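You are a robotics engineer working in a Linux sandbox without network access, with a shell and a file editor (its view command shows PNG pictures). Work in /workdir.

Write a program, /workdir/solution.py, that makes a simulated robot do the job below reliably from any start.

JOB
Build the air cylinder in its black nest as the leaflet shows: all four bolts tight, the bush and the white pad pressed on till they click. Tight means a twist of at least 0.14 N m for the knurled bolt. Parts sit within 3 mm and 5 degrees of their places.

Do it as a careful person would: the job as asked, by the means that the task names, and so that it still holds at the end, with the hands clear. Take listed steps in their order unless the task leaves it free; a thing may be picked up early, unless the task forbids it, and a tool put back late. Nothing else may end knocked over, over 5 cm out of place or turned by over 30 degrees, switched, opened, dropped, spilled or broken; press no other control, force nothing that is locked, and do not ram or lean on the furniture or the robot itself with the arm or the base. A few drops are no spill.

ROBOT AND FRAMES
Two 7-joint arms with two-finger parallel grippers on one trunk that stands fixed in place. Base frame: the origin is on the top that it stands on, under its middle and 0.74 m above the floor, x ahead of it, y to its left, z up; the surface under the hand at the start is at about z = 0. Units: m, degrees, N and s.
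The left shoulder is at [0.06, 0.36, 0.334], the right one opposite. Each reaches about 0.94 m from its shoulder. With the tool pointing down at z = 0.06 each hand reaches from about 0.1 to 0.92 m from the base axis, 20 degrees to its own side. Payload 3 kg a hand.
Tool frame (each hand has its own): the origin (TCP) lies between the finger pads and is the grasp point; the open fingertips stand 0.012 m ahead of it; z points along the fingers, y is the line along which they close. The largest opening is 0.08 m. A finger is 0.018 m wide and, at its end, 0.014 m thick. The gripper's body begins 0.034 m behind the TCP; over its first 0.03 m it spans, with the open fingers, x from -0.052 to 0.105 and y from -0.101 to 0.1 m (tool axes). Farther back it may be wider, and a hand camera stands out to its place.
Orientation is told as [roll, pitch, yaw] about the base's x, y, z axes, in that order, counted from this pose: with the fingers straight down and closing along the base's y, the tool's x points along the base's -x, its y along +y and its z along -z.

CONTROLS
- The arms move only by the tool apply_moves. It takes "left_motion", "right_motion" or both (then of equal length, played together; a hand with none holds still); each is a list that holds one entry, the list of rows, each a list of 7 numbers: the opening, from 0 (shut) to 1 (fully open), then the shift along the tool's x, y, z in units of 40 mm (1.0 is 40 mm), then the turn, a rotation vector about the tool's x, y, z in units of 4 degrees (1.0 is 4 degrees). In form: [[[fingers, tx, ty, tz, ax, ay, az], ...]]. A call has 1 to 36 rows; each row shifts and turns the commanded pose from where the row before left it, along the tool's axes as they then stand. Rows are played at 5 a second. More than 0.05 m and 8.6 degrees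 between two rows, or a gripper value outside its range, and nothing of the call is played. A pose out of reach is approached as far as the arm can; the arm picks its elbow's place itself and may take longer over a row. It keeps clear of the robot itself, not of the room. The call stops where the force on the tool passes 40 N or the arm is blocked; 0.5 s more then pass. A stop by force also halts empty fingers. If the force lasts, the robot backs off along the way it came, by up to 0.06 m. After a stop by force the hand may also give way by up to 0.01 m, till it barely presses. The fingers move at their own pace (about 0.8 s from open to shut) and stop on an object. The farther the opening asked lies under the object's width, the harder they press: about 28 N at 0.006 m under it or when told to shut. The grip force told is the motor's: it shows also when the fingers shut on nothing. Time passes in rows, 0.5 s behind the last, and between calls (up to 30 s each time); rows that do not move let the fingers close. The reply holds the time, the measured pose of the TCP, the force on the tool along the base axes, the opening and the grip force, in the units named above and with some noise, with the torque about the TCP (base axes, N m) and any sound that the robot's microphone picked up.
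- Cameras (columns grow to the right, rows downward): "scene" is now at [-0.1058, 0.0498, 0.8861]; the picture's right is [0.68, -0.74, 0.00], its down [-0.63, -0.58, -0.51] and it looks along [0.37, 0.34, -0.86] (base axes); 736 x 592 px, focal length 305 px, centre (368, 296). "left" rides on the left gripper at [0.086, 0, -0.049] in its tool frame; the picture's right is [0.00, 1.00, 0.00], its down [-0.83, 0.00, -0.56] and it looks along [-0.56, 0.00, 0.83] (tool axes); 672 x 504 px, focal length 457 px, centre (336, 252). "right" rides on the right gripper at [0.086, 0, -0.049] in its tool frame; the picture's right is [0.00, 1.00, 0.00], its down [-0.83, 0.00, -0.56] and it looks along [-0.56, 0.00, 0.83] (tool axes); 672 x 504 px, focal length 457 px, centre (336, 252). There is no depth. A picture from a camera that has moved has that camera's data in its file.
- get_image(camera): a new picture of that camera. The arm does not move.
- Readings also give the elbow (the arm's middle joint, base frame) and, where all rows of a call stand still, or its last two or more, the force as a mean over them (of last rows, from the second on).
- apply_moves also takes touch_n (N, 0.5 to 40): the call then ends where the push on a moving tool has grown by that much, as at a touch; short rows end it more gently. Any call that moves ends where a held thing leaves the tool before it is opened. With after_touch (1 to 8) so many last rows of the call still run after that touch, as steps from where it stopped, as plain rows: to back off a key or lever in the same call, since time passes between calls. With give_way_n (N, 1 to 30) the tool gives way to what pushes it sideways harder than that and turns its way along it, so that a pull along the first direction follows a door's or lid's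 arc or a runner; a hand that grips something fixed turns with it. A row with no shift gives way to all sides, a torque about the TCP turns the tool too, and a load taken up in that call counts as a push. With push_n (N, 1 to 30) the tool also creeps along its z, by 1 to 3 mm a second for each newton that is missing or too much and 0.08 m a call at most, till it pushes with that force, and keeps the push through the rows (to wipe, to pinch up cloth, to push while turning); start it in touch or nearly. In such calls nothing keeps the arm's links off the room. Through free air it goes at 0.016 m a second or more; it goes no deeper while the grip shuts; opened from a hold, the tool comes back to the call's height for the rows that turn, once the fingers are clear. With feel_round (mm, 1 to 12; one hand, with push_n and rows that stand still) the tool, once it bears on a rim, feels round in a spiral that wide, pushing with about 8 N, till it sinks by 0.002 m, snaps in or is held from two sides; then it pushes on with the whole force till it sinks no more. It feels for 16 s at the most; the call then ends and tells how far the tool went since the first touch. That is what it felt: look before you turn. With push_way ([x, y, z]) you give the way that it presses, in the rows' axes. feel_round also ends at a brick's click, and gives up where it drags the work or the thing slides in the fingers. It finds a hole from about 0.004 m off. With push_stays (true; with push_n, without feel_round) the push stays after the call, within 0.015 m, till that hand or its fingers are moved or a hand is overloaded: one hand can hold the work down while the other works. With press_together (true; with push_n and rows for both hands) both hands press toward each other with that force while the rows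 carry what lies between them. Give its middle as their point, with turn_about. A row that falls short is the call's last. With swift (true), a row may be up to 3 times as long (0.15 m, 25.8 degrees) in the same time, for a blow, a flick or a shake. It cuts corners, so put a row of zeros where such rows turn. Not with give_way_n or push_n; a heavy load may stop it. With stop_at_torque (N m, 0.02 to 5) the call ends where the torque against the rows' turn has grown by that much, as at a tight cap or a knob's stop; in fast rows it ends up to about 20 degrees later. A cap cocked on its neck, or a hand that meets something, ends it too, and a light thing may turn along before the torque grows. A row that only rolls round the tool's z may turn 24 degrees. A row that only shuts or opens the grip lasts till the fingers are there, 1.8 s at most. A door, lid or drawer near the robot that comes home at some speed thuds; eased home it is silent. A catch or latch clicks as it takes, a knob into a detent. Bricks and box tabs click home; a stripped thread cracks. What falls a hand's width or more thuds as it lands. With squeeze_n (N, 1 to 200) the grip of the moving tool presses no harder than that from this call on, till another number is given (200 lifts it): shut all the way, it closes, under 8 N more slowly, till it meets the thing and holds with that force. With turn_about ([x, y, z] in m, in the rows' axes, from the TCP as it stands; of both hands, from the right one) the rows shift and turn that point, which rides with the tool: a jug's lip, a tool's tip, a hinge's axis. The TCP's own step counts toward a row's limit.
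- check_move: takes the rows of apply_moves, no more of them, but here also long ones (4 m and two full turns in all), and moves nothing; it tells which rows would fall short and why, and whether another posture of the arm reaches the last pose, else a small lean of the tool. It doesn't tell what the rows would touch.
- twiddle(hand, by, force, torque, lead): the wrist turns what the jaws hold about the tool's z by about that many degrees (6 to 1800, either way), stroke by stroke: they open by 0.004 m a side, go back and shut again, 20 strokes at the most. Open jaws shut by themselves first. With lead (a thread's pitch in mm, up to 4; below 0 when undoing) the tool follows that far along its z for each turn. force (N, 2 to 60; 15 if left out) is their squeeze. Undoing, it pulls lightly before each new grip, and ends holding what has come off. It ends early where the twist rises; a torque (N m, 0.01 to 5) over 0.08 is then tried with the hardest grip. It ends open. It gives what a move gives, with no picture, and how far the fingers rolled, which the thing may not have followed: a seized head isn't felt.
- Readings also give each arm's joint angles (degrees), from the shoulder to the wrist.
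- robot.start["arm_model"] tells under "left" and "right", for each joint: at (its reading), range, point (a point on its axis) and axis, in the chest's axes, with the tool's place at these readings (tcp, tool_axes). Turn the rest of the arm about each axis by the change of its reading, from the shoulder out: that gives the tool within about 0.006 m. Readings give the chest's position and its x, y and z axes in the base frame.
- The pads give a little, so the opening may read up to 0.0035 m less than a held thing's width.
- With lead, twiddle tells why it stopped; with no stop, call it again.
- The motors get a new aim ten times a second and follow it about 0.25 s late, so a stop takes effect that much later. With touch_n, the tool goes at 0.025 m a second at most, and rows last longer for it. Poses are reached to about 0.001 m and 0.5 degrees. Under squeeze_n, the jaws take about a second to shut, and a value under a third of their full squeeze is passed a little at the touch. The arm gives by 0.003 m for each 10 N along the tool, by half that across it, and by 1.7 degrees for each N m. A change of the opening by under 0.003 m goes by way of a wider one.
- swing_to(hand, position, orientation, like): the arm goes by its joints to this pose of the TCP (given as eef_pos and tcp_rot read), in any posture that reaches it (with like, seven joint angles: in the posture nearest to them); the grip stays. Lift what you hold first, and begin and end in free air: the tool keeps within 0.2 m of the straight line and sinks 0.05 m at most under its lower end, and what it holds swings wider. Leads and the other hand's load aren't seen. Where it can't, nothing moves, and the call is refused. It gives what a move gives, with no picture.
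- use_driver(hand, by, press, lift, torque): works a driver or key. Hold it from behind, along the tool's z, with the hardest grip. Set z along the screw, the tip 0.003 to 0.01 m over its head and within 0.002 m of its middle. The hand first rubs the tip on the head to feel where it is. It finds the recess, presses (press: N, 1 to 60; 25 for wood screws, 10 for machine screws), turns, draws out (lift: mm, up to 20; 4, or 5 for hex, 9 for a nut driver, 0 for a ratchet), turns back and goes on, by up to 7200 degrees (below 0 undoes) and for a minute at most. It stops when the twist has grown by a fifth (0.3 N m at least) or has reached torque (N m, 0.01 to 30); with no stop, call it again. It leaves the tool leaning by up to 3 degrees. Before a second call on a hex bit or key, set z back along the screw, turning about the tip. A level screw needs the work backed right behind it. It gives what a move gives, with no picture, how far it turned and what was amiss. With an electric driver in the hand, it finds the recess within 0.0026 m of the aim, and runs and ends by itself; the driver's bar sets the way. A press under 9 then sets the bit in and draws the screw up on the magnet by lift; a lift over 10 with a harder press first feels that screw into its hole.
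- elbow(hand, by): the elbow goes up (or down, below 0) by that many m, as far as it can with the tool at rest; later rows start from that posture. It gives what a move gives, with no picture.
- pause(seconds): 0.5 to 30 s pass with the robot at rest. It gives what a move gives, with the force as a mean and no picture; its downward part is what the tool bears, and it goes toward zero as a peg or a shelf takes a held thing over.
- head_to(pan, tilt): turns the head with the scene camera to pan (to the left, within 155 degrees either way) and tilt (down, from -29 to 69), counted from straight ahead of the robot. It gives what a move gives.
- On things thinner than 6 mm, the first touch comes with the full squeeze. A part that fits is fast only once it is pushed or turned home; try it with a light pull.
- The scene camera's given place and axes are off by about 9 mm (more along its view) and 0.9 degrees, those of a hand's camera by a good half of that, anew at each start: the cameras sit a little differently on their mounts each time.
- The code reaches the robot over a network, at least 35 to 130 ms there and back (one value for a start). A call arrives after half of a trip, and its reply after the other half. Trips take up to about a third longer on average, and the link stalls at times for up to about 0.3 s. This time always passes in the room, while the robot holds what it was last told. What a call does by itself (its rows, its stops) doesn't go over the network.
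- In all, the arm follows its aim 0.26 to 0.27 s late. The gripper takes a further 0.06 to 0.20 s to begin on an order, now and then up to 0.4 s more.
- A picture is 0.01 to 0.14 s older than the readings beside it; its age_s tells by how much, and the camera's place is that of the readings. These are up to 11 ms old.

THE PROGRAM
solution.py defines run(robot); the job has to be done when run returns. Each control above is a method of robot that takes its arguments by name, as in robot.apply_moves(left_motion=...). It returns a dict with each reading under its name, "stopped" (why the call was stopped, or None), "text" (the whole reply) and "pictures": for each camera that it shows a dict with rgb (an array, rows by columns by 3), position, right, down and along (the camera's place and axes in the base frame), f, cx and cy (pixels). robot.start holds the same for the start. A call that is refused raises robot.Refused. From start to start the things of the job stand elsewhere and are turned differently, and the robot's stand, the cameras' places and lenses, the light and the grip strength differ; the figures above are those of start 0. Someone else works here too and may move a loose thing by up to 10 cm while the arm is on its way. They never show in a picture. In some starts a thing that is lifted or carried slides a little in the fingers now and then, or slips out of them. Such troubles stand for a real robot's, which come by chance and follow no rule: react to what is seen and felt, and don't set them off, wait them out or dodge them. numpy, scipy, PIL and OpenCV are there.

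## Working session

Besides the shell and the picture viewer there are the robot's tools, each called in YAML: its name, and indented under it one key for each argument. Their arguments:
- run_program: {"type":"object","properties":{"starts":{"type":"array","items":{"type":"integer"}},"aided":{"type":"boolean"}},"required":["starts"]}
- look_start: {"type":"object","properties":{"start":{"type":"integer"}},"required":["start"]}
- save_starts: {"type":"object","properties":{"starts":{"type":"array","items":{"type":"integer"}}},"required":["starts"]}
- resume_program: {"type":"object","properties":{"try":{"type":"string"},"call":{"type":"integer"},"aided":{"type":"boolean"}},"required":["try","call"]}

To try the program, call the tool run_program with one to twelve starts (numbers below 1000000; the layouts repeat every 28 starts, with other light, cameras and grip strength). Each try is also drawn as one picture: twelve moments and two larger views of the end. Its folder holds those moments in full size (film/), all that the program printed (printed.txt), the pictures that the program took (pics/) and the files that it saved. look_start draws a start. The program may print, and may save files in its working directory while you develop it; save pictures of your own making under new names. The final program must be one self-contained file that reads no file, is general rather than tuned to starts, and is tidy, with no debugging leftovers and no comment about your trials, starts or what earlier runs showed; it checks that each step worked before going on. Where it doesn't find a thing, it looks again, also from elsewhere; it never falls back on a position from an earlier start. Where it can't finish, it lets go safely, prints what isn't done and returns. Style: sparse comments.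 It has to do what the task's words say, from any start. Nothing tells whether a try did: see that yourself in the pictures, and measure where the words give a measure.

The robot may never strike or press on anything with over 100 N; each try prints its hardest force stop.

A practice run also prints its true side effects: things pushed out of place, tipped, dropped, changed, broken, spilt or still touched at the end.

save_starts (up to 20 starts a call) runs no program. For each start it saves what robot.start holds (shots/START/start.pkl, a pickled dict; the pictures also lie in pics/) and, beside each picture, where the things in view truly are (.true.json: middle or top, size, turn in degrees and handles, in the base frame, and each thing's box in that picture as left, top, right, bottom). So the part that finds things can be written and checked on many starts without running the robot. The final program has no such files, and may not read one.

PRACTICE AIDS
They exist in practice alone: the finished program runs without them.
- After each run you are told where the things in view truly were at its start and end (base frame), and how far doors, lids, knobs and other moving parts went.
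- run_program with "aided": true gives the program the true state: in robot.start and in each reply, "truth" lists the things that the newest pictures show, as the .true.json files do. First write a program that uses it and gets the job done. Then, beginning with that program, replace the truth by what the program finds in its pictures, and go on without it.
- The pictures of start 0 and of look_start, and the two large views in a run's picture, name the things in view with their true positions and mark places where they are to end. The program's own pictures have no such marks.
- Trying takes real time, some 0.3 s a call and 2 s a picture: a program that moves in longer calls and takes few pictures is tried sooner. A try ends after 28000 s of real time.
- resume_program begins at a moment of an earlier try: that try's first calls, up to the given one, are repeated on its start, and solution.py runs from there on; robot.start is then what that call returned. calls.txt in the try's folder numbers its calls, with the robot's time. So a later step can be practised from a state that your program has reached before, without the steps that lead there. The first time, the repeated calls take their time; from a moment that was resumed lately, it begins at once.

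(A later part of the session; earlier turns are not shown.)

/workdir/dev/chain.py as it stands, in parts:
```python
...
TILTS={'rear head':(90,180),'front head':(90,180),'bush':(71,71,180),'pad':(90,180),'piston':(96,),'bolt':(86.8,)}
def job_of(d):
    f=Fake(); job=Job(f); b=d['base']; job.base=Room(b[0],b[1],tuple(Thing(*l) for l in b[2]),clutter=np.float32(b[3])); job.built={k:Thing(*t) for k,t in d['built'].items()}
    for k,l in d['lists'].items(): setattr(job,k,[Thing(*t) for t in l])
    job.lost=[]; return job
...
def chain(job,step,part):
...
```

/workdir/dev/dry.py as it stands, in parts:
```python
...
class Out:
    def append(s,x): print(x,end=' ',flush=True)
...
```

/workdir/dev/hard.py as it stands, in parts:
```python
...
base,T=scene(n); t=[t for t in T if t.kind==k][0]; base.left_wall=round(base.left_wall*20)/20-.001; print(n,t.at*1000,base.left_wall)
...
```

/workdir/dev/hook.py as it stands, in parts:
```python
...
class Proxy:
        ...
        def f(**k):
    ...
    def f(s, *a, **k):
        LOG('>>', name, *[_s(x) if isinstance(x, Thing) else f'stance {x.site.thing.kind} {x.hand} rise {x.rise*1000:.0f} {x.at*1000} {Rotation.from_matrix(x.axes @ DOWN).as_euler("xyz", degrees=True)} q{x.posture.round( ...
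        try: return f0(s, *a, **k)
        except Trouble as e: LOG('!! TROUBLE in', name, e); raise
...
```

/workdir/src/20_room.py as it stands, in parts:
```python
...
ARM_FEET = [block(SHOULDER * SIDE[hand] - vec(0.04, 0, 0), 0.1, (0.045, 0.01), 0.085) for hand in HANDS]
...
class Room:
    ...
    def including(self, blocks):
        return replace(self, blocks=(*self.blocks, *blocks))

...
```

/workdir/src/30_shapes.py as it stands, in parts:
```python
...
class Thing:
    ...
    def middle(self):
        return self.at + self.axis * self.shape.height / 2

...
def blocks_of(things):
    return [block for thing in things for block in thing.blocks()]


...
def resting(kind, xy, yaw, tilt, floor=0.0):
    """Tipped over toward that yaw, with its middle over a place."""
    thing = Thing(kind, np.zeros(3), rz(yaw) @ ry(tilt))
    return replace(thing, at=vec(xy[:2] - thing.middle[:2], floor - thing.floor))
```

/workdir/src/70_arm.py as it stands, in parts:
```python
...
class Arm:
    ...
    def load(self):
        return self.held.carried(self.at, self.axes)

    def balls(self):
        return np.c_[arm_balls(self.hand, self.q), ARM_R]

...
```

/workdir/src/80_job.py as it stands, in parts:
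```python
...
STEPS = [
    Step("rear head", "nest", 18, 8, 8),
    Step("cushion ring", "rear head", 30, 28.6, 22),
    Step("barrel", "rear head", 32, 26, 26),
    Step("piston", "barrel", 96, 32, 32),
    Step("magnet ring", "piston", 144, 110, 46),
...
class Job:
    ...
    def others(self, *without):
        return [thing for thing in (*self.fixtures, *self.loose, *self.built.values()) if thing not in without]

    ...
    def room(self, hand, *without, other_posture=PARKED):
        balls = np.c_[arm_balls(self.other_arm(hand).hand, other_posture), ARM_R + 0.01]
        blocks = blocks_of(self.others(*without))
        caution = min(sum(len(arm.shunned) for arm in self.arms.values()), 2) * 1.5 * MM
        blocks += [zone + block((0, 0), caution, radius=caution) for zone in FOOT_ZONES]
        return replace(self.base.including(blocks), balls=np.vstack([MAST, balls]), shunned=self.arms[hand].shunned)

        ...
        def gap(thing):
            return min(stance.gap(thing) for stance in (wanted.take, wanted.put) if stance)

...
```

View /tmp/a.png

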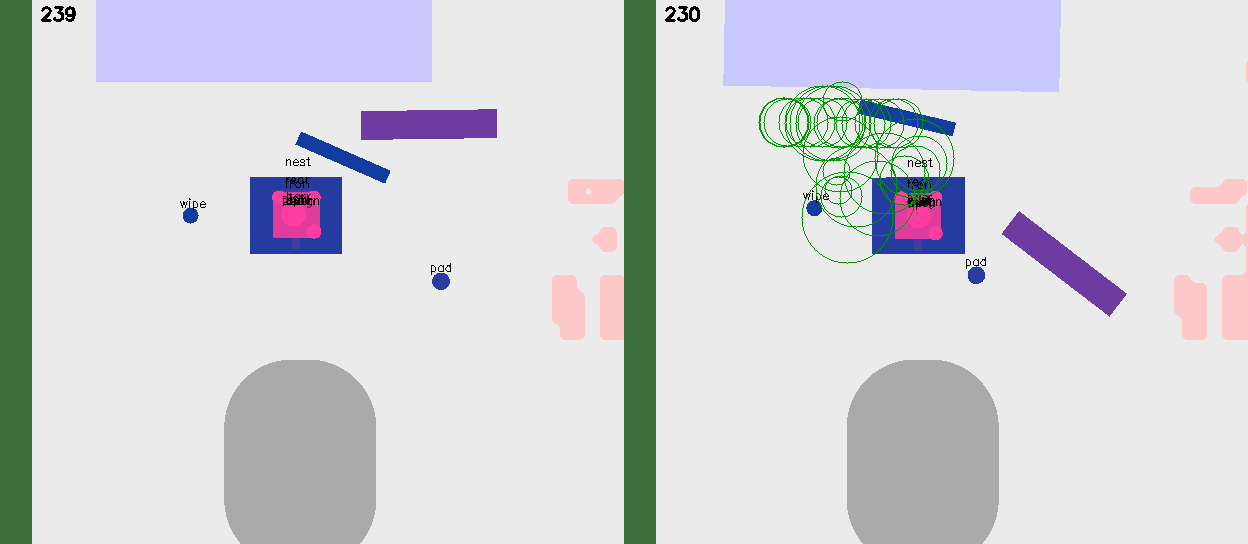

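```bash
cd /workdir && cat dev/hard.py | head -40; cat > dev/cov.py <<'E'
# cov.py kind step n seed : coverage of fallen parts near the carry line
exec(open('/workdir/dev/chain.py').read())
import os
kind,k,n,seed=sys.argv[1],int(sys.argv[2]),int(sys.argv[3]),int(sys.argv[4]); only=[int(x) for x in sys.argv[5:]]
states=sorted(glob.glob(f'/workdir/runs/02[6-9]_*/state{k}.pkl'))
for i in range(n):
    if only and i not in only: continue
    rng=np.random.default_rng(seed*1000+i); f=states[rng.integers(len(states))]; job=job_of(pickle.load(open(f,'rb')))
    old=[t for t in job.loose if t.kind==kind][0]; job.loose.remove(old); nest=job.built['nest']; room=job.base.including(ARM_FEET+blocks_of(job.others()))
    while True:
        p=resting(kind,old.at+(nest.at-old.at)*rng.uniform()+rng.normal(0,.07,3),rng.uniform(0,360),rng.choice(TILTS.get(kind,(90,))))
        if room.gap(p.balls()[:,:3],0)>0: break
    job.loose.append(p); print(i,f.split('/')[-2],(p.middle[:2]*1000).round(),round(p.yaw),round(p.tilt),end=' '); chain(job,STEPS[k],p)
E
OMP_NUM_THREADS=1 timeout 560 python dev/cov.py bolt 11 30 1 > /tmp/o0 2>&1 & OMP_NUM_THREADS=1 timeout 560 python dev/cov.py bolt 11 30 2 > /tmp/o1 2>&1; wait; cat /tmp/o0 /tmp/o1 | sed 's/bolt //g' | cut -c1-190
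```

```text
exec(open('/workdir/dev/lib.py').read())
n,k=[(8,'cushion ring'),(16,'magnet ring')][int(sys.argv[1])]
base,T=scene(n); t=[t for t in T if t.kind==k][0]; base.left_wall=round(base.left_wall*20)/20-.001; print(n,t.at*1000,base.left_wall)
for roll in (0,8,-8,16,-16,22,-22,26,-26):
  res=[]
  for h in HANDS:
    room=replace(base,blocks=[],balls=np.vstack([MAST,np.c_[arm_balls(HANDS[h=='left'],PARKED),ARM_R]]))
    balls=hand_balls(h,HOLDS[k][1]*MM+.008)
    for yaw in np.arange(0,360,5):
        for pitch in range(-66,67,4):
            R=tool_axes(yaw,pitch)@turned([roll,0,0]); p=t.at+UP*.008-R[:,2]*.008
            c=placed(balls,p,R); g=min(room.gap(c,balls[:,3]),(c[:-72,2]-balls[:-72,3]).min())
            if g<.002: continue
            q=postures(h,p,R,3.); q=q[joint_room(q)>2]
            if not len(q): continue
            s=room.spare(h,q); i=s.argmax()
            res.append((-min(g-.012,s[i]),h[0],round(wrap(yaw)),pitch,'hand',round(g*1000),'spare',round(s[i]*1000),'own',round(own_gap(arm_balls(h,q[i]))*1000),q[i].round().astype(int).tolist()))
  print(roll,len(res),sorted(res)[0][1:] if res else '')
0 027_start181 [440. 384.] 69 87 [lA -18>-18 t87 c4/1] [l 6>-81 t0 c1/3] OK cpu 33
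1 029_start245 [363. 541.] 137 87 [l 36>-51 t0 c2/1] OK cpu 4
2 028_start222 [334.  89.] 91 87 DRAW [-10. -59.] [l 24>24 t87 c1/1] [r 42>-45 t0 c2/2] OK cpu 50
3 028_start198 [319. 252.] -100 87 [l 24>-63 t0 c2/1] OK cpu 5
4 029_start226 [364. 389.] -129 87 [r 42>-45 t0 c5/2] OK cpu 6
5 028_start207 [133. 131.] -48 87 [lA 6>-81 t0 c8/2] OK cpu 11
6 028_start210 [433. 316.] 121 87 [wipe r 0>0 t0 c2/0] [l -18>69 t0 c2/3] OK cpu 24
7 027_start171 [369. 468.] -38 87 [lA 18>18 t87 c4/1] [l 18>-69 t0 c1/1] OK cpu 28
8 028_start204 [319.   9.] -41 87 [r 12>12 t87 c1/1] [l 42>-45 t0 c2/2] OK cpu 34
9 029_start226 [307. 354.] -22 87 [lA 36>36 t87 c5/1] [l 6>-81 t0 c0/1] OK cpu 23
10 029_start225 [334. 315.] -91 87 DRAW [-17. -98.] [l 6>-81 t0 c5/1] OK cpu 18
11 028_start198 [257. 378.] 143 87 [lA 30>30 t87 c7/2] [l 6>-81 t0 c0/1] OK cpu 28
12 029_start230 [378. 485.] -96 87 [l -6>-6 t87 c1/0] [l -18>69 t0 c1/1] OK cpu 34
13 027_start179 [235. 232.] 86 87 NONE cpu 20
14 028_start219 [284. 494.] 109 87 [l -18>69 t0 c4/1] OK cpu 10
15 028_start215 [149.  31.] 92 87 [r -6>-6 t87 c1/1] [l 42>-45 t0 c4/2] OK cpu 27
16 029_start224 [441. 380.] -81 87 NONE cpu 21
17 029_start249 [434.  85.] 109 87 PINCH [-10.  59.] [r -6>-6 t87 c1/1] [l 42>-45 t0 c2/2] OK cpu 49
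18 029_start244 [224. 294.] -116 87 [rA 42>-45 t0 c7/2] OK cpu 8
19 028_start204 [364. 297.] -8 87 [l 12>-75 t0 c1/4] OK cpu 6
20 029_start242 [247.  73.] 156 87 [l -12>75 t0 c3/2] OK cpu 7
21 027_start180 [481. -99.] -17 87 [rA 12>12 t87 c5/1] [l 6>-81 t0 c1/3] OK cpu 36
22 029_start244 [274. 384.] -5 87 [l -6>-6 t87 c7/0] [l 6>-81 t0 c0/1] OK cpu 30
23 027_start184 [342. 138.] 113 87 DRAW [-50. -87.] [l 24>-63 t0 c2/3] OK cpu 20
24 028_start215 [472. 107.] 15 87 NONE cpu 20
0 027_start184 [351. 152.] 58 87 DRAW [-10. -59.] [r 30>30 t87 c4/1] [l 6>-81 t0 c1/3] OK cpu 55
1 026_start172 [286. 302.] -4 87 [r 6>6 t87 c2/3] [l 30>-57 t0 c1/1] OK cpu 34
2 029_start242 [472.  68.] 38 87 [r 0>0 t87 c0/1] [l 24>-63 t0 c1/2] OK cpu 26
3 029_start239 [373. 483.] 51 87 [l -18>69 t0 c1/1] OK cpu 5
4 029_start226 [413. 404.] 19 87 [l 6>-81 t0 c2/1] OK cpu 4
5 028_start201 [442. 230.] -147 87 DRAW [-77. -64.] [l 18>-69 t0 c3/3] OK cpu 20
6 027_start179 [459. 138.] 131 87 [l 30>-57 t0 c2/1] OK cpu 6
7 028_start206 [343.  42.] 101 87 DRAW [-50.  87.] [lA 6>-81 t0 c10/3] OK cpu 36
8 029_start225 [436. 403.] -83 87 DRAW [-17.  98.] [l -12>-12 t87 c2/1] [l 6>-81 t0 c1/1] OK cpu 34
9 029_start245 [319. 242.] 94 87 PINCH [-50.  87.] [l 6>-81 t0 c9/1] OK cpu 28
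10 029_start239 [291. 284.] 3 87 [r 0>0 t87 c1/0] [l 12>-75 t0 c4/2] OK cpu 37
11 029_start226 [402. 519.] 145 87 [l 18>18 t87 c2/1] [l -6>81 t0 c1/1] OK cpu 25
12 029_start242 [282.  27.] -75 87 NONE cpu 16
13 028_start209 [445. 198.] 74 87 NONE cpu 19
14 028_start206 [363. 163.] -3 87 DRAW [-28.  10.] [r 42>42 t87 c3/2] [lA 12>-75 t0 c5/3] OK cpu 60
15 029_start239 [284. 287.] -74 87 [l 36>-51 t0 c2/2] OK cpu 5
16 027_start181 [291. 186.] 159 87 [l -6>81 t0 c6/3] OK cpu 12
17 028_start207 [380.  99.] -88 87 [lA 24>24 t87 c4/1] [l 24>-63 t0 c1/1] OK cpu 32
18 028_start201 [233. 258.] -103 87 [r 42>-45 t0 c3/2] OK cpu 9
19 028_start201 [338. 142.] 155 87 [r -6>-6 t87 c2/0] [l 42>-45 t0 c1/2] OK cpu 38
20 027_start171 [427. 363.] -54 87 NONE cpu 14
21 029_start230 [281. 438.] 13 87 [lA 0>0 t87 c9/0] [l -18>69 t0 c1/1] OK cpu 31
```

```bash
cd /workdir && ls && ls src dev && wc -l src/*.py && cat dev/mk.sh && dev/mk.sh final && awk 'length>120' solution.py | head
```

```text
__pycache__
data
dev
log.txt
pics
rec.pkl
runs
shots
solution.py
src
start0
dev:
ba0.py
base.py
cal0.py
cal2.py
calall.py
chain.py
clut.py
cov.py
det.py
detsum.py
dry.py
dry2.py
e1.py
e10.py
e11.py
e12.py
e2.py
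e3.py
e4.py
e5.py
e6.py
e7.py
e8.py
e9.py
hard.py
held.py
held2.py
hk.py
hook.py
kin.py
leaflet.png
lg.sh
lib.py
meas.py
mk.sh
modes.py
mont.py
plan0.py
probe.py
prof.py
ref.py
selfc.py
show.py
sr.py
srch.py
srch2.py
st.sh
sub.py
turn2.py
tw.sh
why.py

src:
00_head.py
10_kin.py
20_room.py
30_shapes.py
40_view.py
50_find.py
60_plan.py
70_arm.py
80_job.py
    83 src/00_head.py
   118 src/10_kin.py
   139 src/20_room.py
   237 src/30_shapes.py
   294 src/40_view.py
   263 src/50_find.py
   358 src/60_plan.py
   186 src/70_arm.py
   733 src/80_job.py
  2411 total
#!/bin/bash
# mk.sh [until] [resume_dir step] ; mk.sh final
cd /workdir
if [ "$1" = final ]; then cat src/*.py > solution.py; else
{ cat src/*.py dev/hook.py; echo "UNTIL = ${1:-99}"; if [ -n "$2" ]; then echo "RESUME = ('$2', $3)"; else echo "RESUME = None"; fi; [ -n "$4" ] && cat $4; } > solution.py; fi
python -m pyflakes solution.py 2>/dev/null | grep -v -E "redefinition|os'"; python -m py_compile solution.py
```

```bash
cd /workdir && cat src/00_head.py src/10_kin.py src/20_room.py src/30_shapes.py
```

```text
"""Builds the air cylinder in its nest, in the leaflet's order.

Lengths are in metres and angles in degrees, in the robot's base frame unless said otherwise.
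"""
import itertools
from collections import Counter
from contextlib import suppress
from dataclasses import dataclass, replace
from functools import cache, cached_property, partial

import cv2
import numpy as np
from scipy import ndimage
from scipy.spatial.transform import Rotation

MM = 0.001
UP = np.array([0.0, 0.0, 1.0])
HANDS = ("left", "right")


class Trouble(Exception):
    """A step did not work."""


class Dropped(Trouble):
    """The hand has lost its part."""


class Missing(Trouble):
    """A thing cannot be found, or not be got at."""


def vec(*values):
    return np.hstack(values).astype(float)


def norm(v, axis=-1):
    return np.linalg.norm(v, axis=axis)


def unit(v):
    return v / np.maximum(norm(v)[..., None], 1e-12)


def batches(rows, size):
    return [rows[k:k + size] for k in range(0, len(rows), size)]


def wrap(angle, period=360.0):
    return (angle + period / 2) % period - period / 2


def rz(angle):
    a = np.radians(angle)
    c, s, o = np.cos(a), np.sin(a), np.zeros_like(a)
    return np.stack([c, -s, o, s, c, o, o, o, o + 1], -1).reshape(np.shape(a) + (3, 3))


def ry(angle):
    a = np.radians(angle)
    c, s, o = np.cos(a), np.sin(a), np.zeros_like(a)
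    return np.stack([c, o, s, o, o + 1, o, -s, o, c], -1).reshape(np.shape(a) + (3, 3))


def turned(rotvec):
    return Rotation.from_rotvec(rotvec, degrees=True).as_matrix()


def turn_of(R):
    return Rotation.from_matrix(R).as_rotvec(degrees=True)


def turn_onto(start, goal):
    return Rotation.align_vectors(goal, start)[0].as_matrix()


DOWN = np.diag([-1.0, 1.0, -1.0])


def tool_axes(yaw, pitch=0.0):
    return rz(yaw) @ ry(pitch) @ DOWN


# ---------------------------------------------------------------- the arms' geometry
# The left arm is the mirror image of the right one.

SIDE = {"left": vec(1, -1, 1), "right": vec(1, 1, 1)}
SENSE = {"left": vec(-1, 1, -1, 1, -1, 1, -1), "right": np.ones(7)}
SHOULDER = vec(0.06, -0.36, 0.334)
UPPER_ARM, FOREARM, WRIST = vec(0.0825, 0, 0.316), vec(-0.0825, 0, 0.384), vec(-0.088, 0, 0.207)
Q_MIN, Q_MAX = vec(-164, -99, -164, 6, -164, -33, -209), vec(164, 99, 164, 174, 164, 179, 119)
CAMERA_AT, CAMERA_AXES = vec(0.086, 0, -0.049), ry(-34.09) @ rz(90.0)
TIP = 0.012
FULL_OPENING = 0.08

# Balls that cover the links: link, centre and radius in mm.
LINK_BALLS = np.array([
    [0, 0, 0, -300, 80], [0, -70, 0, -300, 85], [0, 0, 0, -235, 68],
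    [1, 0, 0, -180, 60], [1, 0, -5, -130, 60], [1, 0, -45, -70, 58], [1, 0, -30, 0, 60], [1, 0, -75, 0, 58],
    [2, 0, 75, 0, 58], [2, 0, 30, 0, 60], [2, 0, 45, 70, 58], [2, 0, 5, 130, 60], [2, 0, 0, 190, 60],
    [3, -70, 10, -75, 57], [3, -35, 45, -35, 53], [3, 0, 20, 0, 56], [3, 0, 60, 0, 55],
    [4, 0, -20, 0, 56], [4, 0, -60, 0, 55], [4, -35, -45, 35, 53], [4, -70, -10, 75, 57], [4, -82, 0, 120, 60],
    [5, 0, 0, -220, 58], [5, 0, 40, -180, 48], [5, 0, 75, -140, 32], [5, 0, 88, -100, 32], [5, 0, 92, -60, 36],
    [5, 0, 82, 0, 51], [5, 0, 40, 0, 52],
    [6, 0, 0, 0, 52], [6, -45, 0, 0, 48], [6, -88, 0, -38, 48], [6, -88, 0, 15, 48], [6, -88, 0, 70, 48],
], float)
BALL_LINK, BALL_AT, BALL_R = LINK_BALLS[:, 0].astype(int), LINK_BALLS[:, 1:4] * MM, LINK_BALLS[:, 4] * MM
UPPER_BALLS = np.nonzero(BALL_LINK <= 2)[0]

# Balls that cover the gripper's body and its camera, in the tool frame.
PALM = MM * np.array(
    [[0, y, -66, 32] for y in np.linspace(-72, 72, 7)] + [[0, y, -92, 32] for y in np.linspace(-70, 70, 5)]
    + [[0, -60, -125, 30], [-27, 0, -60, 26], [60, 0, -105, 18], [85, 0, -88, 18], [92, 0, -62, 27]])


def link_frames(hand, q):
    """Origins and axes of links 0 to 6 and of the tool, for one posture or many."""
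    t = np.moveaxis(np.asarray(q, float) * SENSE[hand], -1, 0)
    axes = [rz(0 * t[0])]
    for turn, angle in zip((rz, ry, rz, ry, rz, ry, rz), t):
        axes.append(axes[-1] @ turn(angle))
    shoulder = axes[0] @ (SHOULDER * SIDE[hand])
    elbow = shoulder + axes[3] @ UPPER_ARM
    wrist = elbow + axes[4] @ FOREARM
    origins = [shoulder] * 3 + [elbow] * 2 + [wrist] * 2 + [wrist + axes[6] @ WRIST]
    return np.stack(origins, -2), np.stack(axes, -3)


def tool_pose(hand, q):
    origins, axes = link_frames(hand, q)
    return origins[..., 7, :], axes[..., 7, :, :]


def arm_balls(hand, q):
    """Centres of the link balls followed by the palm balls."""
    origins, axes = link_frames(hand, q)
    link = np.r_[BALL_LINK, [7] * len(PALM)]
    local = np.vstack([BALL_AT, PALM[:, :3]]) * SIDE[hand]
    return origins[..., link, :] + np.einsum("...kij,kj->...ki", axes[..., link, :, :], local)


ARM_R = np.r_[BALL_R, PALM[:, 3]]


@cache
def hand_balls(hand, opening):
    """A finer cover of the gripper in the tool frame: palm, its lower face, camera and fingers."""
    face = [[x, y, -39, 5] for x in np.linspace(-20, 20, 5) for y in np.linspace(-97, 97, 19)]
    face += [[x, y, z, 5] for x, z in ((-34, -39), (-47, -39), (-47, -58)) for y in (-15, 0, 15)]
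    camera = [[x, y, -42 - 0.67 * (102 - x), 5] for x in (70, 81, 92, 102) for y in (-17, -6, 6, 17)]
    fingers = [[x, side * (opening / MM / 2 + y), z, 3]
               for side in (1, -1) for x in (-6.5, 0, 6.5)
               for z, thick in ((9, 14), (2, 16), (-6, 19), (-14, 23), (-22, 26), (-30, 27))
               for y in (3, thick - 3)]
    return np.vstack([PALM * vec(SIDE[hand], 1), MM * np.array(face + camera + fingers)])


def postures(hand, p, R, step=2.0):
    """All postures that put the tool at a pose, sampled over the last joint."""
    last = np.arange(Q_MIN[6], Q_MAX[6], step)
    t7, branch = np.tile(last * SENSE[hand][6], 2), np.repeat([1, -1], len(last))
    R6 = R @ rz(-t7)
    reach = p - R6 @ WRIST - SHOULDER * SIDE[hand]
    a, b = norm(UPPER_ARM), norm(FOREARM)
    with np.errstate(invalid="ignore"):
        t4 = np.degrees(np.arccos((norm(reach) ** 2 - a * a - b * b) / (2 * a * b))
                        + np.arctan2(UPPER_ARM[0], UPPER_ARM[2]) - np.arctan2(FOREARM[0], FOREARM[2]))
        v4, v6 = ry(-t4) @ UPPER_ARM + FOREARM, np.einsum("nji,nj->ni", R6, reach)
        t6 = np.degrees(branch * np.arccos(v4[:, 2] / np.hypot(v6[:, 0], v6[:, 2]))
                        - np.arctan2(v6[:, 0], v6[:, 2]))
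        t6 = wrap(t6 - 90) + 90
        v5 = np.einsum("nij,nj->ni", ry(t6), v6)
        t5 = wrap(np.degrees(np.arctan2(v4[:, 1], v4[:, 0]) - np.arctan2(v5[:, 1], v5[:, 0])))
    R3 = R6 @ ry(-t6) @ rz(-t5) @ ry(-t4)
    found = []
    for s in (1, -1):
        t1, t3 = np.arctan2(s * R3[:, 1, 2], s * R3[:, 0, 2]), np.arctan2(s * R3[:, 2, 1], -s * R3[:, 2, 0])
        t2 = s * np.arccos(np.clip(R3[:, 2, 2], -1, 1))
        found.append(np.stack([*np.degrees([t1, t2, t3]), t4, t5, t6, t7], 1) * SENSE[hand])
    q = np.concatenate(found)
    return q[joint_room(q) >= 0]


def joint_room(q):
    return np.minimum(q - Q_MIN, Q_MAX - q).min(-1)


def jacobian(hand, q):
    origins, axes = link_frames(hand, q)
    spin = np.stack([axes[..., k + 1, :, 2 - k % 2] for k in range(7)], -2) * SENSE[hand][:, None]
    shift = np.cross(spin, origins[..., 7:, :] - origins[..., 1:, :])
    return np.swapaxes(np.concatenate([shift, spin], -1), -1, -2)


def own_gap(balls):
    """Least gap between the parts of one arm that can meet."""
    link = np.r_[BALL_LINK, [7] * len(PALM)]
    i, j = np.nonzero((link[:, None] <= 2) & (link >= 5) | (link[:, None] == 5) & (link == 7))
    return (norm(balls[..., i, :] - balls[..., j, :]) - ARM_R[i] - ARM_R[j]).min(-1)


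# ---------------------------------------------------------------- obstacles and paths

ARM_GAP = 0.012
OWN_GAP = 0.02
WALL_TRIM = 0.05
LEAFLET_WIDTH, LEAFLET_DEPTH, LEAFLET_HEIGHT, LEAFLET_LEAN = 0.42, 0.19, 0.27, 0.575
MAST = np.array([[-0.03 - 0.09 * z, 0.02 * z, z, 0.09 if z > 0.7 else 0.06] for z in np.linspace(0, 0.95, 16)])
FIELD_FROM, FIELD_TO, VOXEL = vec(-0.1, -0.8, 0), vec(0.8, 1.0, 0.5), 0.01
PARKED = vec(0, -50, 0, 100, 0, 110, 0)


def block(xy, top, half=(0, 0), radius=0.0, yaw=0.0):
    """An upright obstacle whose outline is a rectangle grown by a radius."""
    return vec(xy[:2], yaw, half, radius, top)


ARM_FEET = [block(SHOULDER * SIDE[hand] - vec(0.04, 0, 0), 0.1, (0.045, 0.01), 0.085) for hand in HANDS]
# The robot does not let its hands into these.
FOOT_ZONES = [block(vec(0.066, -0.354, 0) * SIDE[hand], 0.155, radius=0.0955) for hand in HANDS]


def block_gaps(blocks, points):
    """Distances from points to each block, along a new last axis."""
    x, y, yaw, hx, hy, radius, top = np.reshape(blocks, (-1, 7)).T
    dx, dy = points[..., 0, None] - x, points[..., 1, None] - y
    c, s = np.cos(np.radians(yaw)), np.sin(np.radians(yaw))
    u, v = np.abs(dx * c + dy * s) - hx, np.abs(dy * c - dx * s) - hy
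    aside = np.hypot(np.maximum(u, 0), np.maximum(v, 0)) + np.minimum(np.maximum(u, v), 0) - radius
    above = points[..., 2, None] - top
    return np.hypot(np.maximum(aside, 0), np.maximum(above, 0)) + np.minimum(np.maximum(aside, above), 0)


@dataclass
class Room:
    """What an arm has to keep clear of. Clutter is a field of distances to all that has no model.
    Shunned postures are those that it has failed to reach or to work from."""
    left_wall: float
    front_wall: float
    leaflets: tuple = ()
    blocks: tuple = ()
    balls: tuple = tuple(MAST)
    clutter: np.ndarray = None
    shunned: tuple = ()

    def gap(self, centres, radii):
        x, y, z = np.moveaxis(centres, -1, 0)
        trim = WALL_TRIM * np.clip(-x / 0.05, 0, 1)
        gap = np.minimum(self.left_wall - trim - y, self.front_wall - x)
        for leaflet in self.leaflets:
            u, v, _ = np.moveaxis(leaflet.local(centres), -1, 0)
            face = (z * LEAFLET_LEAN - u - 4 * MM) / np.hypot(LEAFLET_LEAN, 1)
            gap = np.minimum(gap, np.maximum(np.maximum(face, np.abs(v) - LEAFLET_WIDTH / 2), z - LEAFLET_HEIGHT))
        flat = centres.reshape(-1, 3)
        low, high = flat.min(0) - 0.15, flat.max(0) + 0.15
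        balls = np.reshape(self.balls, (-1, 4))
        balls = balls[((balls[:, :3] + balls[:, 3:] > low) & (balls[:, :3] - balls[:, 3:] < high)).all(1)]
        if len(balls):
            square = (centres ** 2).sum(-1)[..., None] - 2 * centres @ balls[:, :3].T + (balls[:, :3] ** 2).sum(1)
            gap = np.minimum(gap, (np.sqrt(np.abs(square)) - balls[:, 3]).min(-1))
        if len(self.blocks):
            near = z - radii < np.reshape(self.blocks, (-1, 7))[:, 6].max() + 0.05
            gap[near] = np.minimum(gap[near], block_gaps(self.blocks, centres[near]).min(-1))
        if self.clutter is not None:
            cells = np.moveaxis((centres - FIELD_FROM) / VOXEL, -1, 0)
            gap = np.minimum(gap, ndimage.map_coordinates(self.clutter, cells, order=1, mode="nearest"))
        return (gap - radii).min(-1)

    def including(self, blocks):
        return replace(self, blocks=(*self.blocks, *blocks))

    def spare(self, hand, q):
        """Room that the arm's links have beyond the least allowed; negative where they lack it."""
        balls = arm_balls(hand, q)
        moving = np.nonzero(BALL_LINK >= 2)[0]
        centres, radii = balls[..., moving, :], BALL_R[moving]
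        outside = np.minimum(self.gap(centres, radii), (centres[..., 2] - radii).min(-1))
        return np.minimum(outside - ARM_GAP, own_gap(balls) - OWN_GAP)

    def dislike(self, q):
        return 8 * (np.abs(q[:, None] - np.reshape(self.shunned, (-1, 7))).max(-1) < 20).sum(-1)


def placed(balls, p, R):
    """Centres of tool-frame balls for one tool pose or many."""
    return p[..., None, :] + balls[:, :3] @ np.swapaxes(R, -1, -2)


def between(a, b, step):
    return np.linspace(a, b, int(np.abs(b - a).max() / step) + 2)


def find_path(hand, start, goal, spare, tries):
    """Postures from start to goal whose straight connections are clear: by one short detour, else by RRT-Connect."""
    ends = np.array([start, goal])
    lack = np.minimum(spare(ends), 0) - 0.001

    def clear_part(a, b):
        q = between(a, b, 2.0)
        excused = (lack * np.clip(1.5 - np.abs(q[:, None] - ends).max(-1) / 16, 0, 1)).min(1)
        bad = np.nonzero(spare(q) < excused)[0]
        return q if not len(bad) else q[:bad[0]]

    def joined(a, b):
        q = clear_part(a, b)
        return len(q) > 0 and np.allclose(q[-1], b)

    def grow(tree, target):
        branch = min(tree, key=lambda nodes: norm(nodes[-1] - target))
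        q = clear_part(branch[-1], target)
        if len(q) < 2:
            return None
        tree.append(branch + [q[-1] if np.allclose(q[-1], target) else q[len(q) * 3 // 4]])
        return tree[-1]

    if joined(start, goal):
        return [goal]
    random = np.random.default_rng()
    detours = np.linspace(start, goal, 600) + random.normal(0, random.uniform(3, 30, (600, 1)), (600, 7))
    detours = detours[(joint_room(detours) > 3) & (spare(detours) > 0)]
    lengths = norm(detours - start) + norm(detours - goal) + 200 * tool_pose(hand, detours)[0][:, 2]
    for detour in detours[np.argsort(lengths)[:80]]:
        if joined(start, detour) and joined(detour, goal):
            return [detour, goal]
    trees = [[[start]], [[goal]]]
    for k in range(tries):
        around = start + (goal - start) * random.uniform()
        target = np.clip(around + random.normal(0, 10 + 3 * np.sqrt(k), 7), Q_MIN + 3, Q_MAX - 3)
        first = grow(trees[k % 2], target)
        second = first and grow(trees[1 - k % 2], first[-1])
        if second and np.allclose(first[-1], second[-1]):
            nodes = (first + second[-2::-1])[::-1 if k % 2 else 1]
            path, at = [], 0
            while at < len(nodes) - 1:
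                at = next(j for j in range(len(nodes) - 1, at, -1) if j == at + 1 or joined(nodes[at], nodes[j]))
                path.append(nodes[at])
            return path
    return None


# ---------------------------------------------------------------- the things' shapes

CORNERS = np.array([[1, 1], [-1, -1], [1, -1], [-1, 1]])
BOLT_HOLES = 21.5 * CORNERS


@dataclass
class Solid:
    """A rectangle grown by a radius that changes with the height; a cylinder if the rectangle is a point."""
    radii: np.ndarray
    heights: np.ndarray
    at: np.ndarray
    half: np.ndarray

    def holds(self, points, skin):
        off = np.abs(points[..., :2] - self.at) - self.half
        aside = norm(np.maximum(off, 0)) + np.minimum(off.max(-1), 0)
        z = points[..., 2]
        return ((aside < np.interp(z, self.heights, self.radii) + skin)
                & (z > self.heights[0] - skin) & (z < self.heights[-1] + skin))

    def rims(self):
        """Points of the level edges, each followed by the edge's direction."""
        found = []
        for r, z in zip(self.radii, self.heights):
            if not self.half.any():
                for a in np.linspace(0, 2 * np.pi, 4 * int(4 + r / MM / 2), endpoint=False):
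                    found.append(vec(self.at + r * vec(np.cos(a), np.sin(a)), z, -np.sin(a), np.cos(a), 0))
                continue
            for out, side in itertools.product(np.eye(2), (1, -1)):
                along = out[::-1]
                for s in np.linspace(-0.9, 0.9, int(self.half @ along / MM / 2) + 2):
                    offset = side * out * (self.half + r) + s * along * self.half
                    found.append(vec(self.at + offset, z, along, 0))
        return found

    def flanks(self, eye):
        """The same for the upright edges, or for a round solid's outlines as seen from a point."""
        found = []
        to_eye = eye[:2] - self.at
        for k in np.nonzero((np.diff(self.heights) > 3 * MM) & (np.diff(self.radii) == 0))[0]:
            r, low, high = self.radii[k], *self.heights[k:k + 2]
            if self.half.any():
                feet = [corner * (self.half + r * out) for corner in CORNERS for out in np.eye(2) if r]
            else:
                angles = np.arctan2(to_eye[1], to_eye[0]) + vec(1, -1) * np.arccos(min(r / norm(to_eye), 1))
                feet = [r * vec(np.cos(a), np.sin(a)) for a in angles if norm(to_eye) > 1.5 * r]
            for z in np.linspace(low, high, int(np.sqrt((high - low) / MM) * 2) + 3)[1:-1]:
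                found += [(*(self.at + foot), z, 0, 0, 1) for foot in feet]
        return found


def solid(*profile, at=(0, 0), half=(0, 0)):
    """From (radius, height) pairs, going up, in mm."""
    return Solid(*np.transpose(profile) * MM, vec(at) * MM, vec(half) * MM)


class Shape:
    def __init__(self, bodies, hollows=(), rims=None):
        self.bodies, self.hollows = bodies, hollows
        self.height = max(s.heights[-1] for s in bodies)
        self.radius = max(norm(np.abs(s.at) + s.half) + s.radii.max() for s in bodies)
        self.is_square = bool(bodies[0].half.any())
        self.rims = np.array(rims or [row for s in (*bodies, *hollows) for row in s.rims()])

    def holds(self, points, depth=0.03 * MM):
        inside = np.any([s.holds(points, -depth) for s in self.bodies], 0)
        for s in self.hollows:
            inside[inside] = ~s.holds(points[inside], depth)
        return inside


SHAPES = {
    "nest": Shape([solid((0, 0), (0, 7.7), half=(47.8, 57.7)),
                   *[solid((0, 8), (0, 18), at=at, half=half) for at, half in (
                       ((34.2, 0), (2.8, 29)), ((0, 34.2), (29, 2.8)), ((0, -34.2), (29, 2.8)),
                       ((-33.4, 20), (2, 9)), ((-33.4, -20), (2, 9)))]]),
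    "rear head": Shape([solid((2, 0), (2, 24), half=(27, 27)), solid((0, 7), (0, 17), at=(-36.5, 0), half=(7.5, 5))],
                       [solid((13.3, 14.2), (13.3, 17.2), (14.1, 18), (19.3, 18), (19.3, 22.5), (20.8, 24)),
                        *[solid((3.1, 4), (3.1, 21.7), (5.4, 24), at=at) for at in BOLT_HOLES]]),
    "cushion ring": Shape([solid((12.1, 0), (13.1, 1), (13.1, 9), (12.1, 10))], [solid((5, 0), (5, 10))]),
    "barrel": Shape([solid((18.4, 0), (19, 0.6), (19, 69.4), (18.4, 70))],
                    [solid((17, 0), (16, 1), (16, 69), (17, 70))]),
    "piston": Shape([solid((13.6, 0), (15.5, 1.9), (15.5, 5.5), (15.5, 8.7), (15.5, 13.5), (5, 13.6), (5, 110.6),
                           (3.6, 112))]),
    "magnet ring": Shape([solid((13.3, 0), (13.9, 0.6), (13.9, 8.7), (13.4, 9.2))],
                         [solid((6.45, 0), (5.45, 1), (5.45, 8.2), (6.45, 9.2))]),
    "spring": Shape([solid((10.8, 1), (10.8, 38.5))]),
    "front head": Shape([solid((2, 0), (2, 22), half=(27, 27))],
                        [solid((20.8, 0), (19.3, 1.5), (19.3, 6), (9.2, 6), (8.2, 7), (8.2, 21), (9.2, 22)),
                         *[solid((3.3, 0), (3.3, 20.9), (4.45, 22), at=at) for at in BOLT_HOLES]]),
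    "bush": Shape([solid((6.8, 0), (8, 1.2), (8, 12.8), (12, 12.8), (12, 20.8), (11.6, 21.2))],
                  [solid((5.35, 0), (5.35, 20.8), (5.75, 21.2))]),
    "bolt": Shape([solid((2.2, 0), (2.9, 0.8), (2.9, 22), (2.9, 94), (5.75, 94), (5.75, 107), (8.85, 107.2),
                         (8.85, 121.1), (8, 122))]),
    "wiper ring": Shape([solid((8.95, 0), (9.9, 1), (9.9, 8), (8.95, 9))],
                        [solid((6.2, 0), (5.2, 1), (5.2, 8), (6.2, 9))]),
    "pad": Shape([solid((10.4, 0), (11, 0.6), (11, 18.5), (8.5, 21))], [solid((6.2, 0), (5.2, 1), (5.2, 12))]),
    "bolt block": Shape([solid((0, 0), (0, 55), half=(85, 18))]),
    "leaflet": Shape([solid((0, 0), (0, 4), at=(4, 0), half=(4, LEAFLET_WIDTH / MM / 2))]),
    "pads": Shape([solid((0, 0), (0, 1))], rims=[
        *[vec(MM * vec(9, y, z), 0, 0, 1) for y in (-54.35, -49.4, 49.4, 54.35) for z in np.linspace(2, 7.5, 8)],
        *[vec(MM * vec(9, side * y, 9.75), 0, 1, 0) for side in (1, -1) for y in np.linspace(44, 52, 8)]]),
}
REVERSIBLE = ("cushion ring", "barrel", "magnet ring", "spring", "wiper ring")
LYING_TILT = dict.fromkeys(SHAPES, 90.0) | {"piston": 96.0, "bush": 71.0, "bolt": 86.8}


@dataclass(eq=False)
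class Thing:
    """A shape at a place: the middle of its foot, and its axes."""
    kind: str
    at: np.ndarray
    axes: np.ndarray

    @property
    def shape(self):
        return SHAPES[self.kind]

    @property
    def axis(self):
        return self.axes[:, 2]

    @property
    def middle(self):
        return self.at + self.axis * self.shape.height / 2

    @property
    def top(self):
        return self.at + self.axis * self.shape.height

    @property
    def yaw(self):
        return np.degrees(np.arctan2(-self.axes[0, 1], self.axes[1, 1]))

    @property
    def tilt(self):
        return round(np.degrees(np.arctan2(norm(self.axis[:2]), self.axis[2])), 3)

    @property
    def rims(self):
        return self.at + self.shape.rims[:, :3] @ self.axes.T

    @property
    def floor(self):
        return self.rims[:, 2].min() if self.tilt else self.at[2]

    @property
    def is_fallen(self):
        return self.tilt > 8

    @property
    def is_low(self):
        return self.shape.height < 0.03

    @property
    def symmetry(self):
        """The least turn about the vertical that leaves it as it is; 0 if any does."""
        if abs(self.axis[2]) < 0.99:
            return 180 if self.kind in REVERSIBLE and abs(self.tilt - 90) < 1 else 360
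        return {"front head": 90}.get(self.kind, 360 * self.shape.is_square)

    @property
    def size(self):
        return np.hypot(self.shape.radius, self.shape.height / 2)

    def local(self, points):
        return (points - self.at) @ self.axes

    def shifted(self, shift):
        return replace(self, at=self.at + shift)

    def moved(self, twist):
        """Shifted, and turned about its middle by a rotation vector."""
        turn = turned(twist[3:])
        return Thing(self.kind, self.middle + twist[:3] + turn @ (self.at - self.middle), turn @ self.axes)

    def blocks(self):
        if self.is_fallen:
            low, high = np.percentile(self.rims @ rz(self.yaw), (0, 100), axis=0)
            return [block(rz(self.yaw) @ (low + high) / 2, high[2], (high - low)[:2] / 2, 0, self.yaw)]
        return [block(self.at + self.axes @ vec(s.at, z), self.at[2] + z, s.half, r, self.yaw)
                for s in self.shape.bodies for k, (r, z) in enumerate(zip(s.radii, s.heights))
                if (s.radii[k + 1:] < r).all()]

    def balls(self):
        """Balls that cover it."""
        body = self.shape.bodies[0]
        if self.shape.is_square:
            points, radii = self.shape.rims[::3, :3], 5 * MM
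        else:
            heights = np.linspace(0, self.shape.height, int(self.shape.height / 0.012) + 2)
            rings = np.interp(heights, body.heights, body.radii)[:, None, None] * rz(np.arange(0, 360, 45))[:, 0]
            points, radii = (rings + heights[:, None, None] * UP).reshape(-1, 3), 2 * MM
        return np.c_[self.at + points @ self.axes.T, np.full(len(points), radii)]

    def clashes(self, others):
        return any(self.shape.holds(self.local(other.rims), 3.5 * MM).any() for other in others)

    def carried(self, at, axes):
        """From a tool's frame into the base frame."""
        return Thing(self.kind, at + axes @ self.at, axes @ self.axes)

    def in_tool(self, at, axes):
        return Thing(self.kind, (self.at - at) @ axes, axes.T @ self.axes)

    def edges(self, eye):
        rows = np.vstack([self.shape.rims, *[row for s in self.shape.bodies for row in s.flanks(self.local(eye))]])
        return self.at + rows[:, :3] @ self.axes.T, rows[:, 3:] @ self.axes.T

    def hides(self, points, eye):
        ray, to_middle = unit(eye - points), self.middle - points
        nearest = (to_middle * ray).sum(-1)
        chord = np.sqrt(np.maximum(self.size ** 2 - (to_middle ** 2).sum(-1) + nearest ** 2, 0))
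        first, last = np.maximum(nearest - chord, 0), nearest + chord
        hit = last > first
        if not hit.any():
            return hit
        along = first[hit, None] + (last - first)[hit, None] * np.linspace(0.02, 1, 48) ** 1.6
        hit[hit] = self.shape.holds(self.local(points[hit, None] + along[..., None] * ray[hit, None])).any(-1)
        return hit


def blocks_of(things):
    return [block for thing in things for block in thing.blocks()]


def standing(kind, xy, yaw=0.0, z=0.0):
    return Thing(kind, vec(xy[:2], z), rz(yaw))


def resting(kind, xy, yaw, tilt, floor=0.0):
    """Tipped over toward that yaw, with its middle over a place."""
    thing = Thing(kind, np.zeros(3), rz(yaw) @ ry(tilt))
    return replace(thing, at=vec(xy[:2] - thing.middle[:2], floor - thing.floor))
```

```bash
cd /workdir && cat dev/dry.py && (OMP_NUM_THREADS=1 timeout 550 python dev/dry.py 8 10 11 16 > /tmp/dry1.txt 2>&1 & OMP_NUM_THREADS=1 timeout 550 python dev/dry.py 12 13 14 > /tmp/dry2.txt 2>&1; wait; cat /tmp/dry1.txt /tmp/dry2.txt | cut -c1-220)
```

```text
# kinematic dry run of the planner and path finder
exec(open('/workdir/dev/lib.py').read())
class Fake:
    class Refused(Exception): pass
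    def __init__(s): s.start={}; s.n=0; [s.start.update(s.rep(h,PARKED)) for h in HANDS]
    def rep(s,h,q):
        p,R=tool_pose(h,vec(q)); return {h+'_joint angles':vec(q),h+'_eef_pos':p,h+'_tcp_rot':Rotation.from_matrix(R@DOWN).as_euler('xyz',degrees=True),h+'_width':.06,'stopped':None}
    def swing_to(s,hand,like,**k): s.n+=1; s.__dict__.setdefault('Q',[]).append(vec(like)); return s.rep(hand,like)
class Out:
    def append(s,x): print(x,end=' ',flush=True)
for n in map(int,sys.argv[1:]):
    base,T=scenec(n); base.left_wall+=.005; f=Fake(); job=Job(f); job.base=base; job.built={'nest':T[0]}; job.fixtures=[T[-1]]; job.loose=T[1:-1]; out=Out(); print(n,end=' '); t0=time.time(); tp=0
    for step in STEPS:
        for _ in range(5):
            try: t1=time.time(); m=job.forestall(step) or job.plan(step); tp+=time.time()-t1
            except Trouble: out.append('NONE-'+step.kind); job.loose.remove([t for t in job.loose if t.kind==step.kind][0]); break
            if not m.put: out.append(f'DRAW{m.take.grip.opening*1000:.0f}-{step.kind}{m.take.site.slide*1000}{m.take.hand[0]}{m.take.cost:.0f}'); m.take.site.thing.at+=m.take.site.slide; continue
            if any(m.put.site.slide): out.append(f'HOOK-{step.kind}{m.put.site.slide*1000}{m.take.hand[0]}{m.take.cost:.0f}/{m.put.cost:.0f}'); m.raked.at+=m.put.site.slide; continue
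            arm=job.arms[m.take.hand]; final=m.put.site.thing.at[2]==step.release*MM; p=round(np.degrees(np.arcsin(m.take.grip.held.axis[0])))
            s=f"{arm.hand[0]}{p or ''}{'A'*(m.take.grip is not m.put.grip)}{'X'*int(m.put.grip.cost>1.15+abs(p)/40-.2*(p==0))}:{m.take.cost:.0f}/{m.put.cost:.0f}"
            try: job.swing(arm.hand,m.take.posture)
            except Trouble: s+='NOPATH1'; arm.readings.update(f.rep(arm.hand,m.take.posture))
            job.loose.remove(m.take.site.thing); arm.held=m.put.grip.held; f.Q=[arm.q]
            try: job.swing(arm.hand,m.put.posture)
            except Trouble: s+='NOPATH2'; arm.readings.update(f.rep(arm.hand,m.put.posture))
            s+='(%d,%.0f)'%(len(f.Q)-1,max([0]+[arm.held.carried(*tool_pose(arm.hand,(a+b)/2)).tilt for a,b in zip(f.Q,f.Q[1:])]))
            arm.held=None; out.append(s if final else f'[{m.take.site.thing.kind[:4]} {s}]')
            if final: break
            job.loose.append(m.put.grip.held.carried(m.put.at,m.put.axes))
        job.built[step.name]=job.place_of(step,step.seat)
    print('swings',f.n,'cpu',round(tp),round(time.time()-t0-tp),flush=True)
8 r24:3/2(7,1) HOOK-cushion ring[ 93.97 -34.2    0.  ]r1/2 l-12:6/3(20,62) r:0/0(3,0) r-24:1/1(5,0) l42:3/2(7,0) r:0/1(5,0) r30:2/2(8,0) r6:1/1(7,0) r:0/0(6,0) r:0/0(4,0) r:0/0(4,0) r:0/0(6,0) r:0/0(4,0) r12:1/1(5,0) swi
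10 r:1/2(7,0) HOOK-cushion ring[ 76.6  -64.28   0.  ]r1/3 [cush r-18:5/1(13,0)] r:0/0(10,0) r-18:1/1(4,0) r:0/0(5,0) l-18:4/2(11,1) l24:1/1(5,0) r24:2/2(8,0) r:1/0(9,0) r:0/0(7,0) r:0/0(4,0) r:0/0(4,0) r:0/0(7,0) r:1/0(1
11 l18:4/3(10,21) HOOK-cushion ring[ 50.  -86.6   0. ]r0/1 r-6:2/1(5,1) l42:8/2(10,1) l36:2/1(6,0) l-24:2/2(4,0) r:0/1(6,0) l30:2/2(8,1) r:0/0(5,0) r-6:1/1(8,0) r:0/1(7,0) r:0/0(6,0) r-6:1/1(7,0) r-24:4/1(9,0) r:0/0(7,0)
16 l18:3/2(6,0) [cush l-6:7/1(17,49)] r:0/0(10,0) r-30:3/1(5,1) r:0/0(8,0) HOOK-magnet ring[100.  -0.   0.]l1/2 l36:5/1(12,36) r-12:1/1(5,0) r30:2/2(8,0) r:0/0(4,0) r:0/0(6,0) r:0/0(5,0) r:0/0(3,0) r:0/0(7,0) l30:3/1(9,0
12 l-12:4/5(9,36) HOOK-cushion ring[ 50.  -86.6   0. ]r0/1 r:2/0(5,1) r12:1/1(7,0) r-12:1/1(5,0) r-18:2/1(5,0) l-30:3/1(13,59) r-12:1/3(8,0) r6:1/1(6,0) r:0/0(5,0) r:0/0(3,0) r:0/0(4,0) r:0/0(7,0) r:1/0(7,0) r6:1/1(8,0) 
13 r24:2/1(3,0) r-12:1/1(4,0) l24:1/1(4,0) r-18:1/1(5,1) HOOK-magnet ring[60. -0.  0.]l1/4 l-12:5/4(12,19) l60:3/2(6,0) r12:1/2(5,0) r6:1/1(8,0) r:0/0(7,0) r:0/0(8,0) r:0/0(3,0) r:0/0(7,0) r:0/0(9,15) r:1/0(10,0) swings 
14 [pist l:0/0(9,0)] l30A:6/3(6,0) r:2/0(3,0) r:0/0(8,0) r:0/0(7,0) HOOK-magnet ring[50.  86.6  0. ]l0/1 r-18:4/1(6,0) r-12:1/1(9,0) r-12:1/3(6,0) r:1/0(4,0) r:0/0(4,0) r:0/0(4,0) r:0/0(4,0) r:0/0(6,0) r:2/0(7,0) r12:1/1
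```

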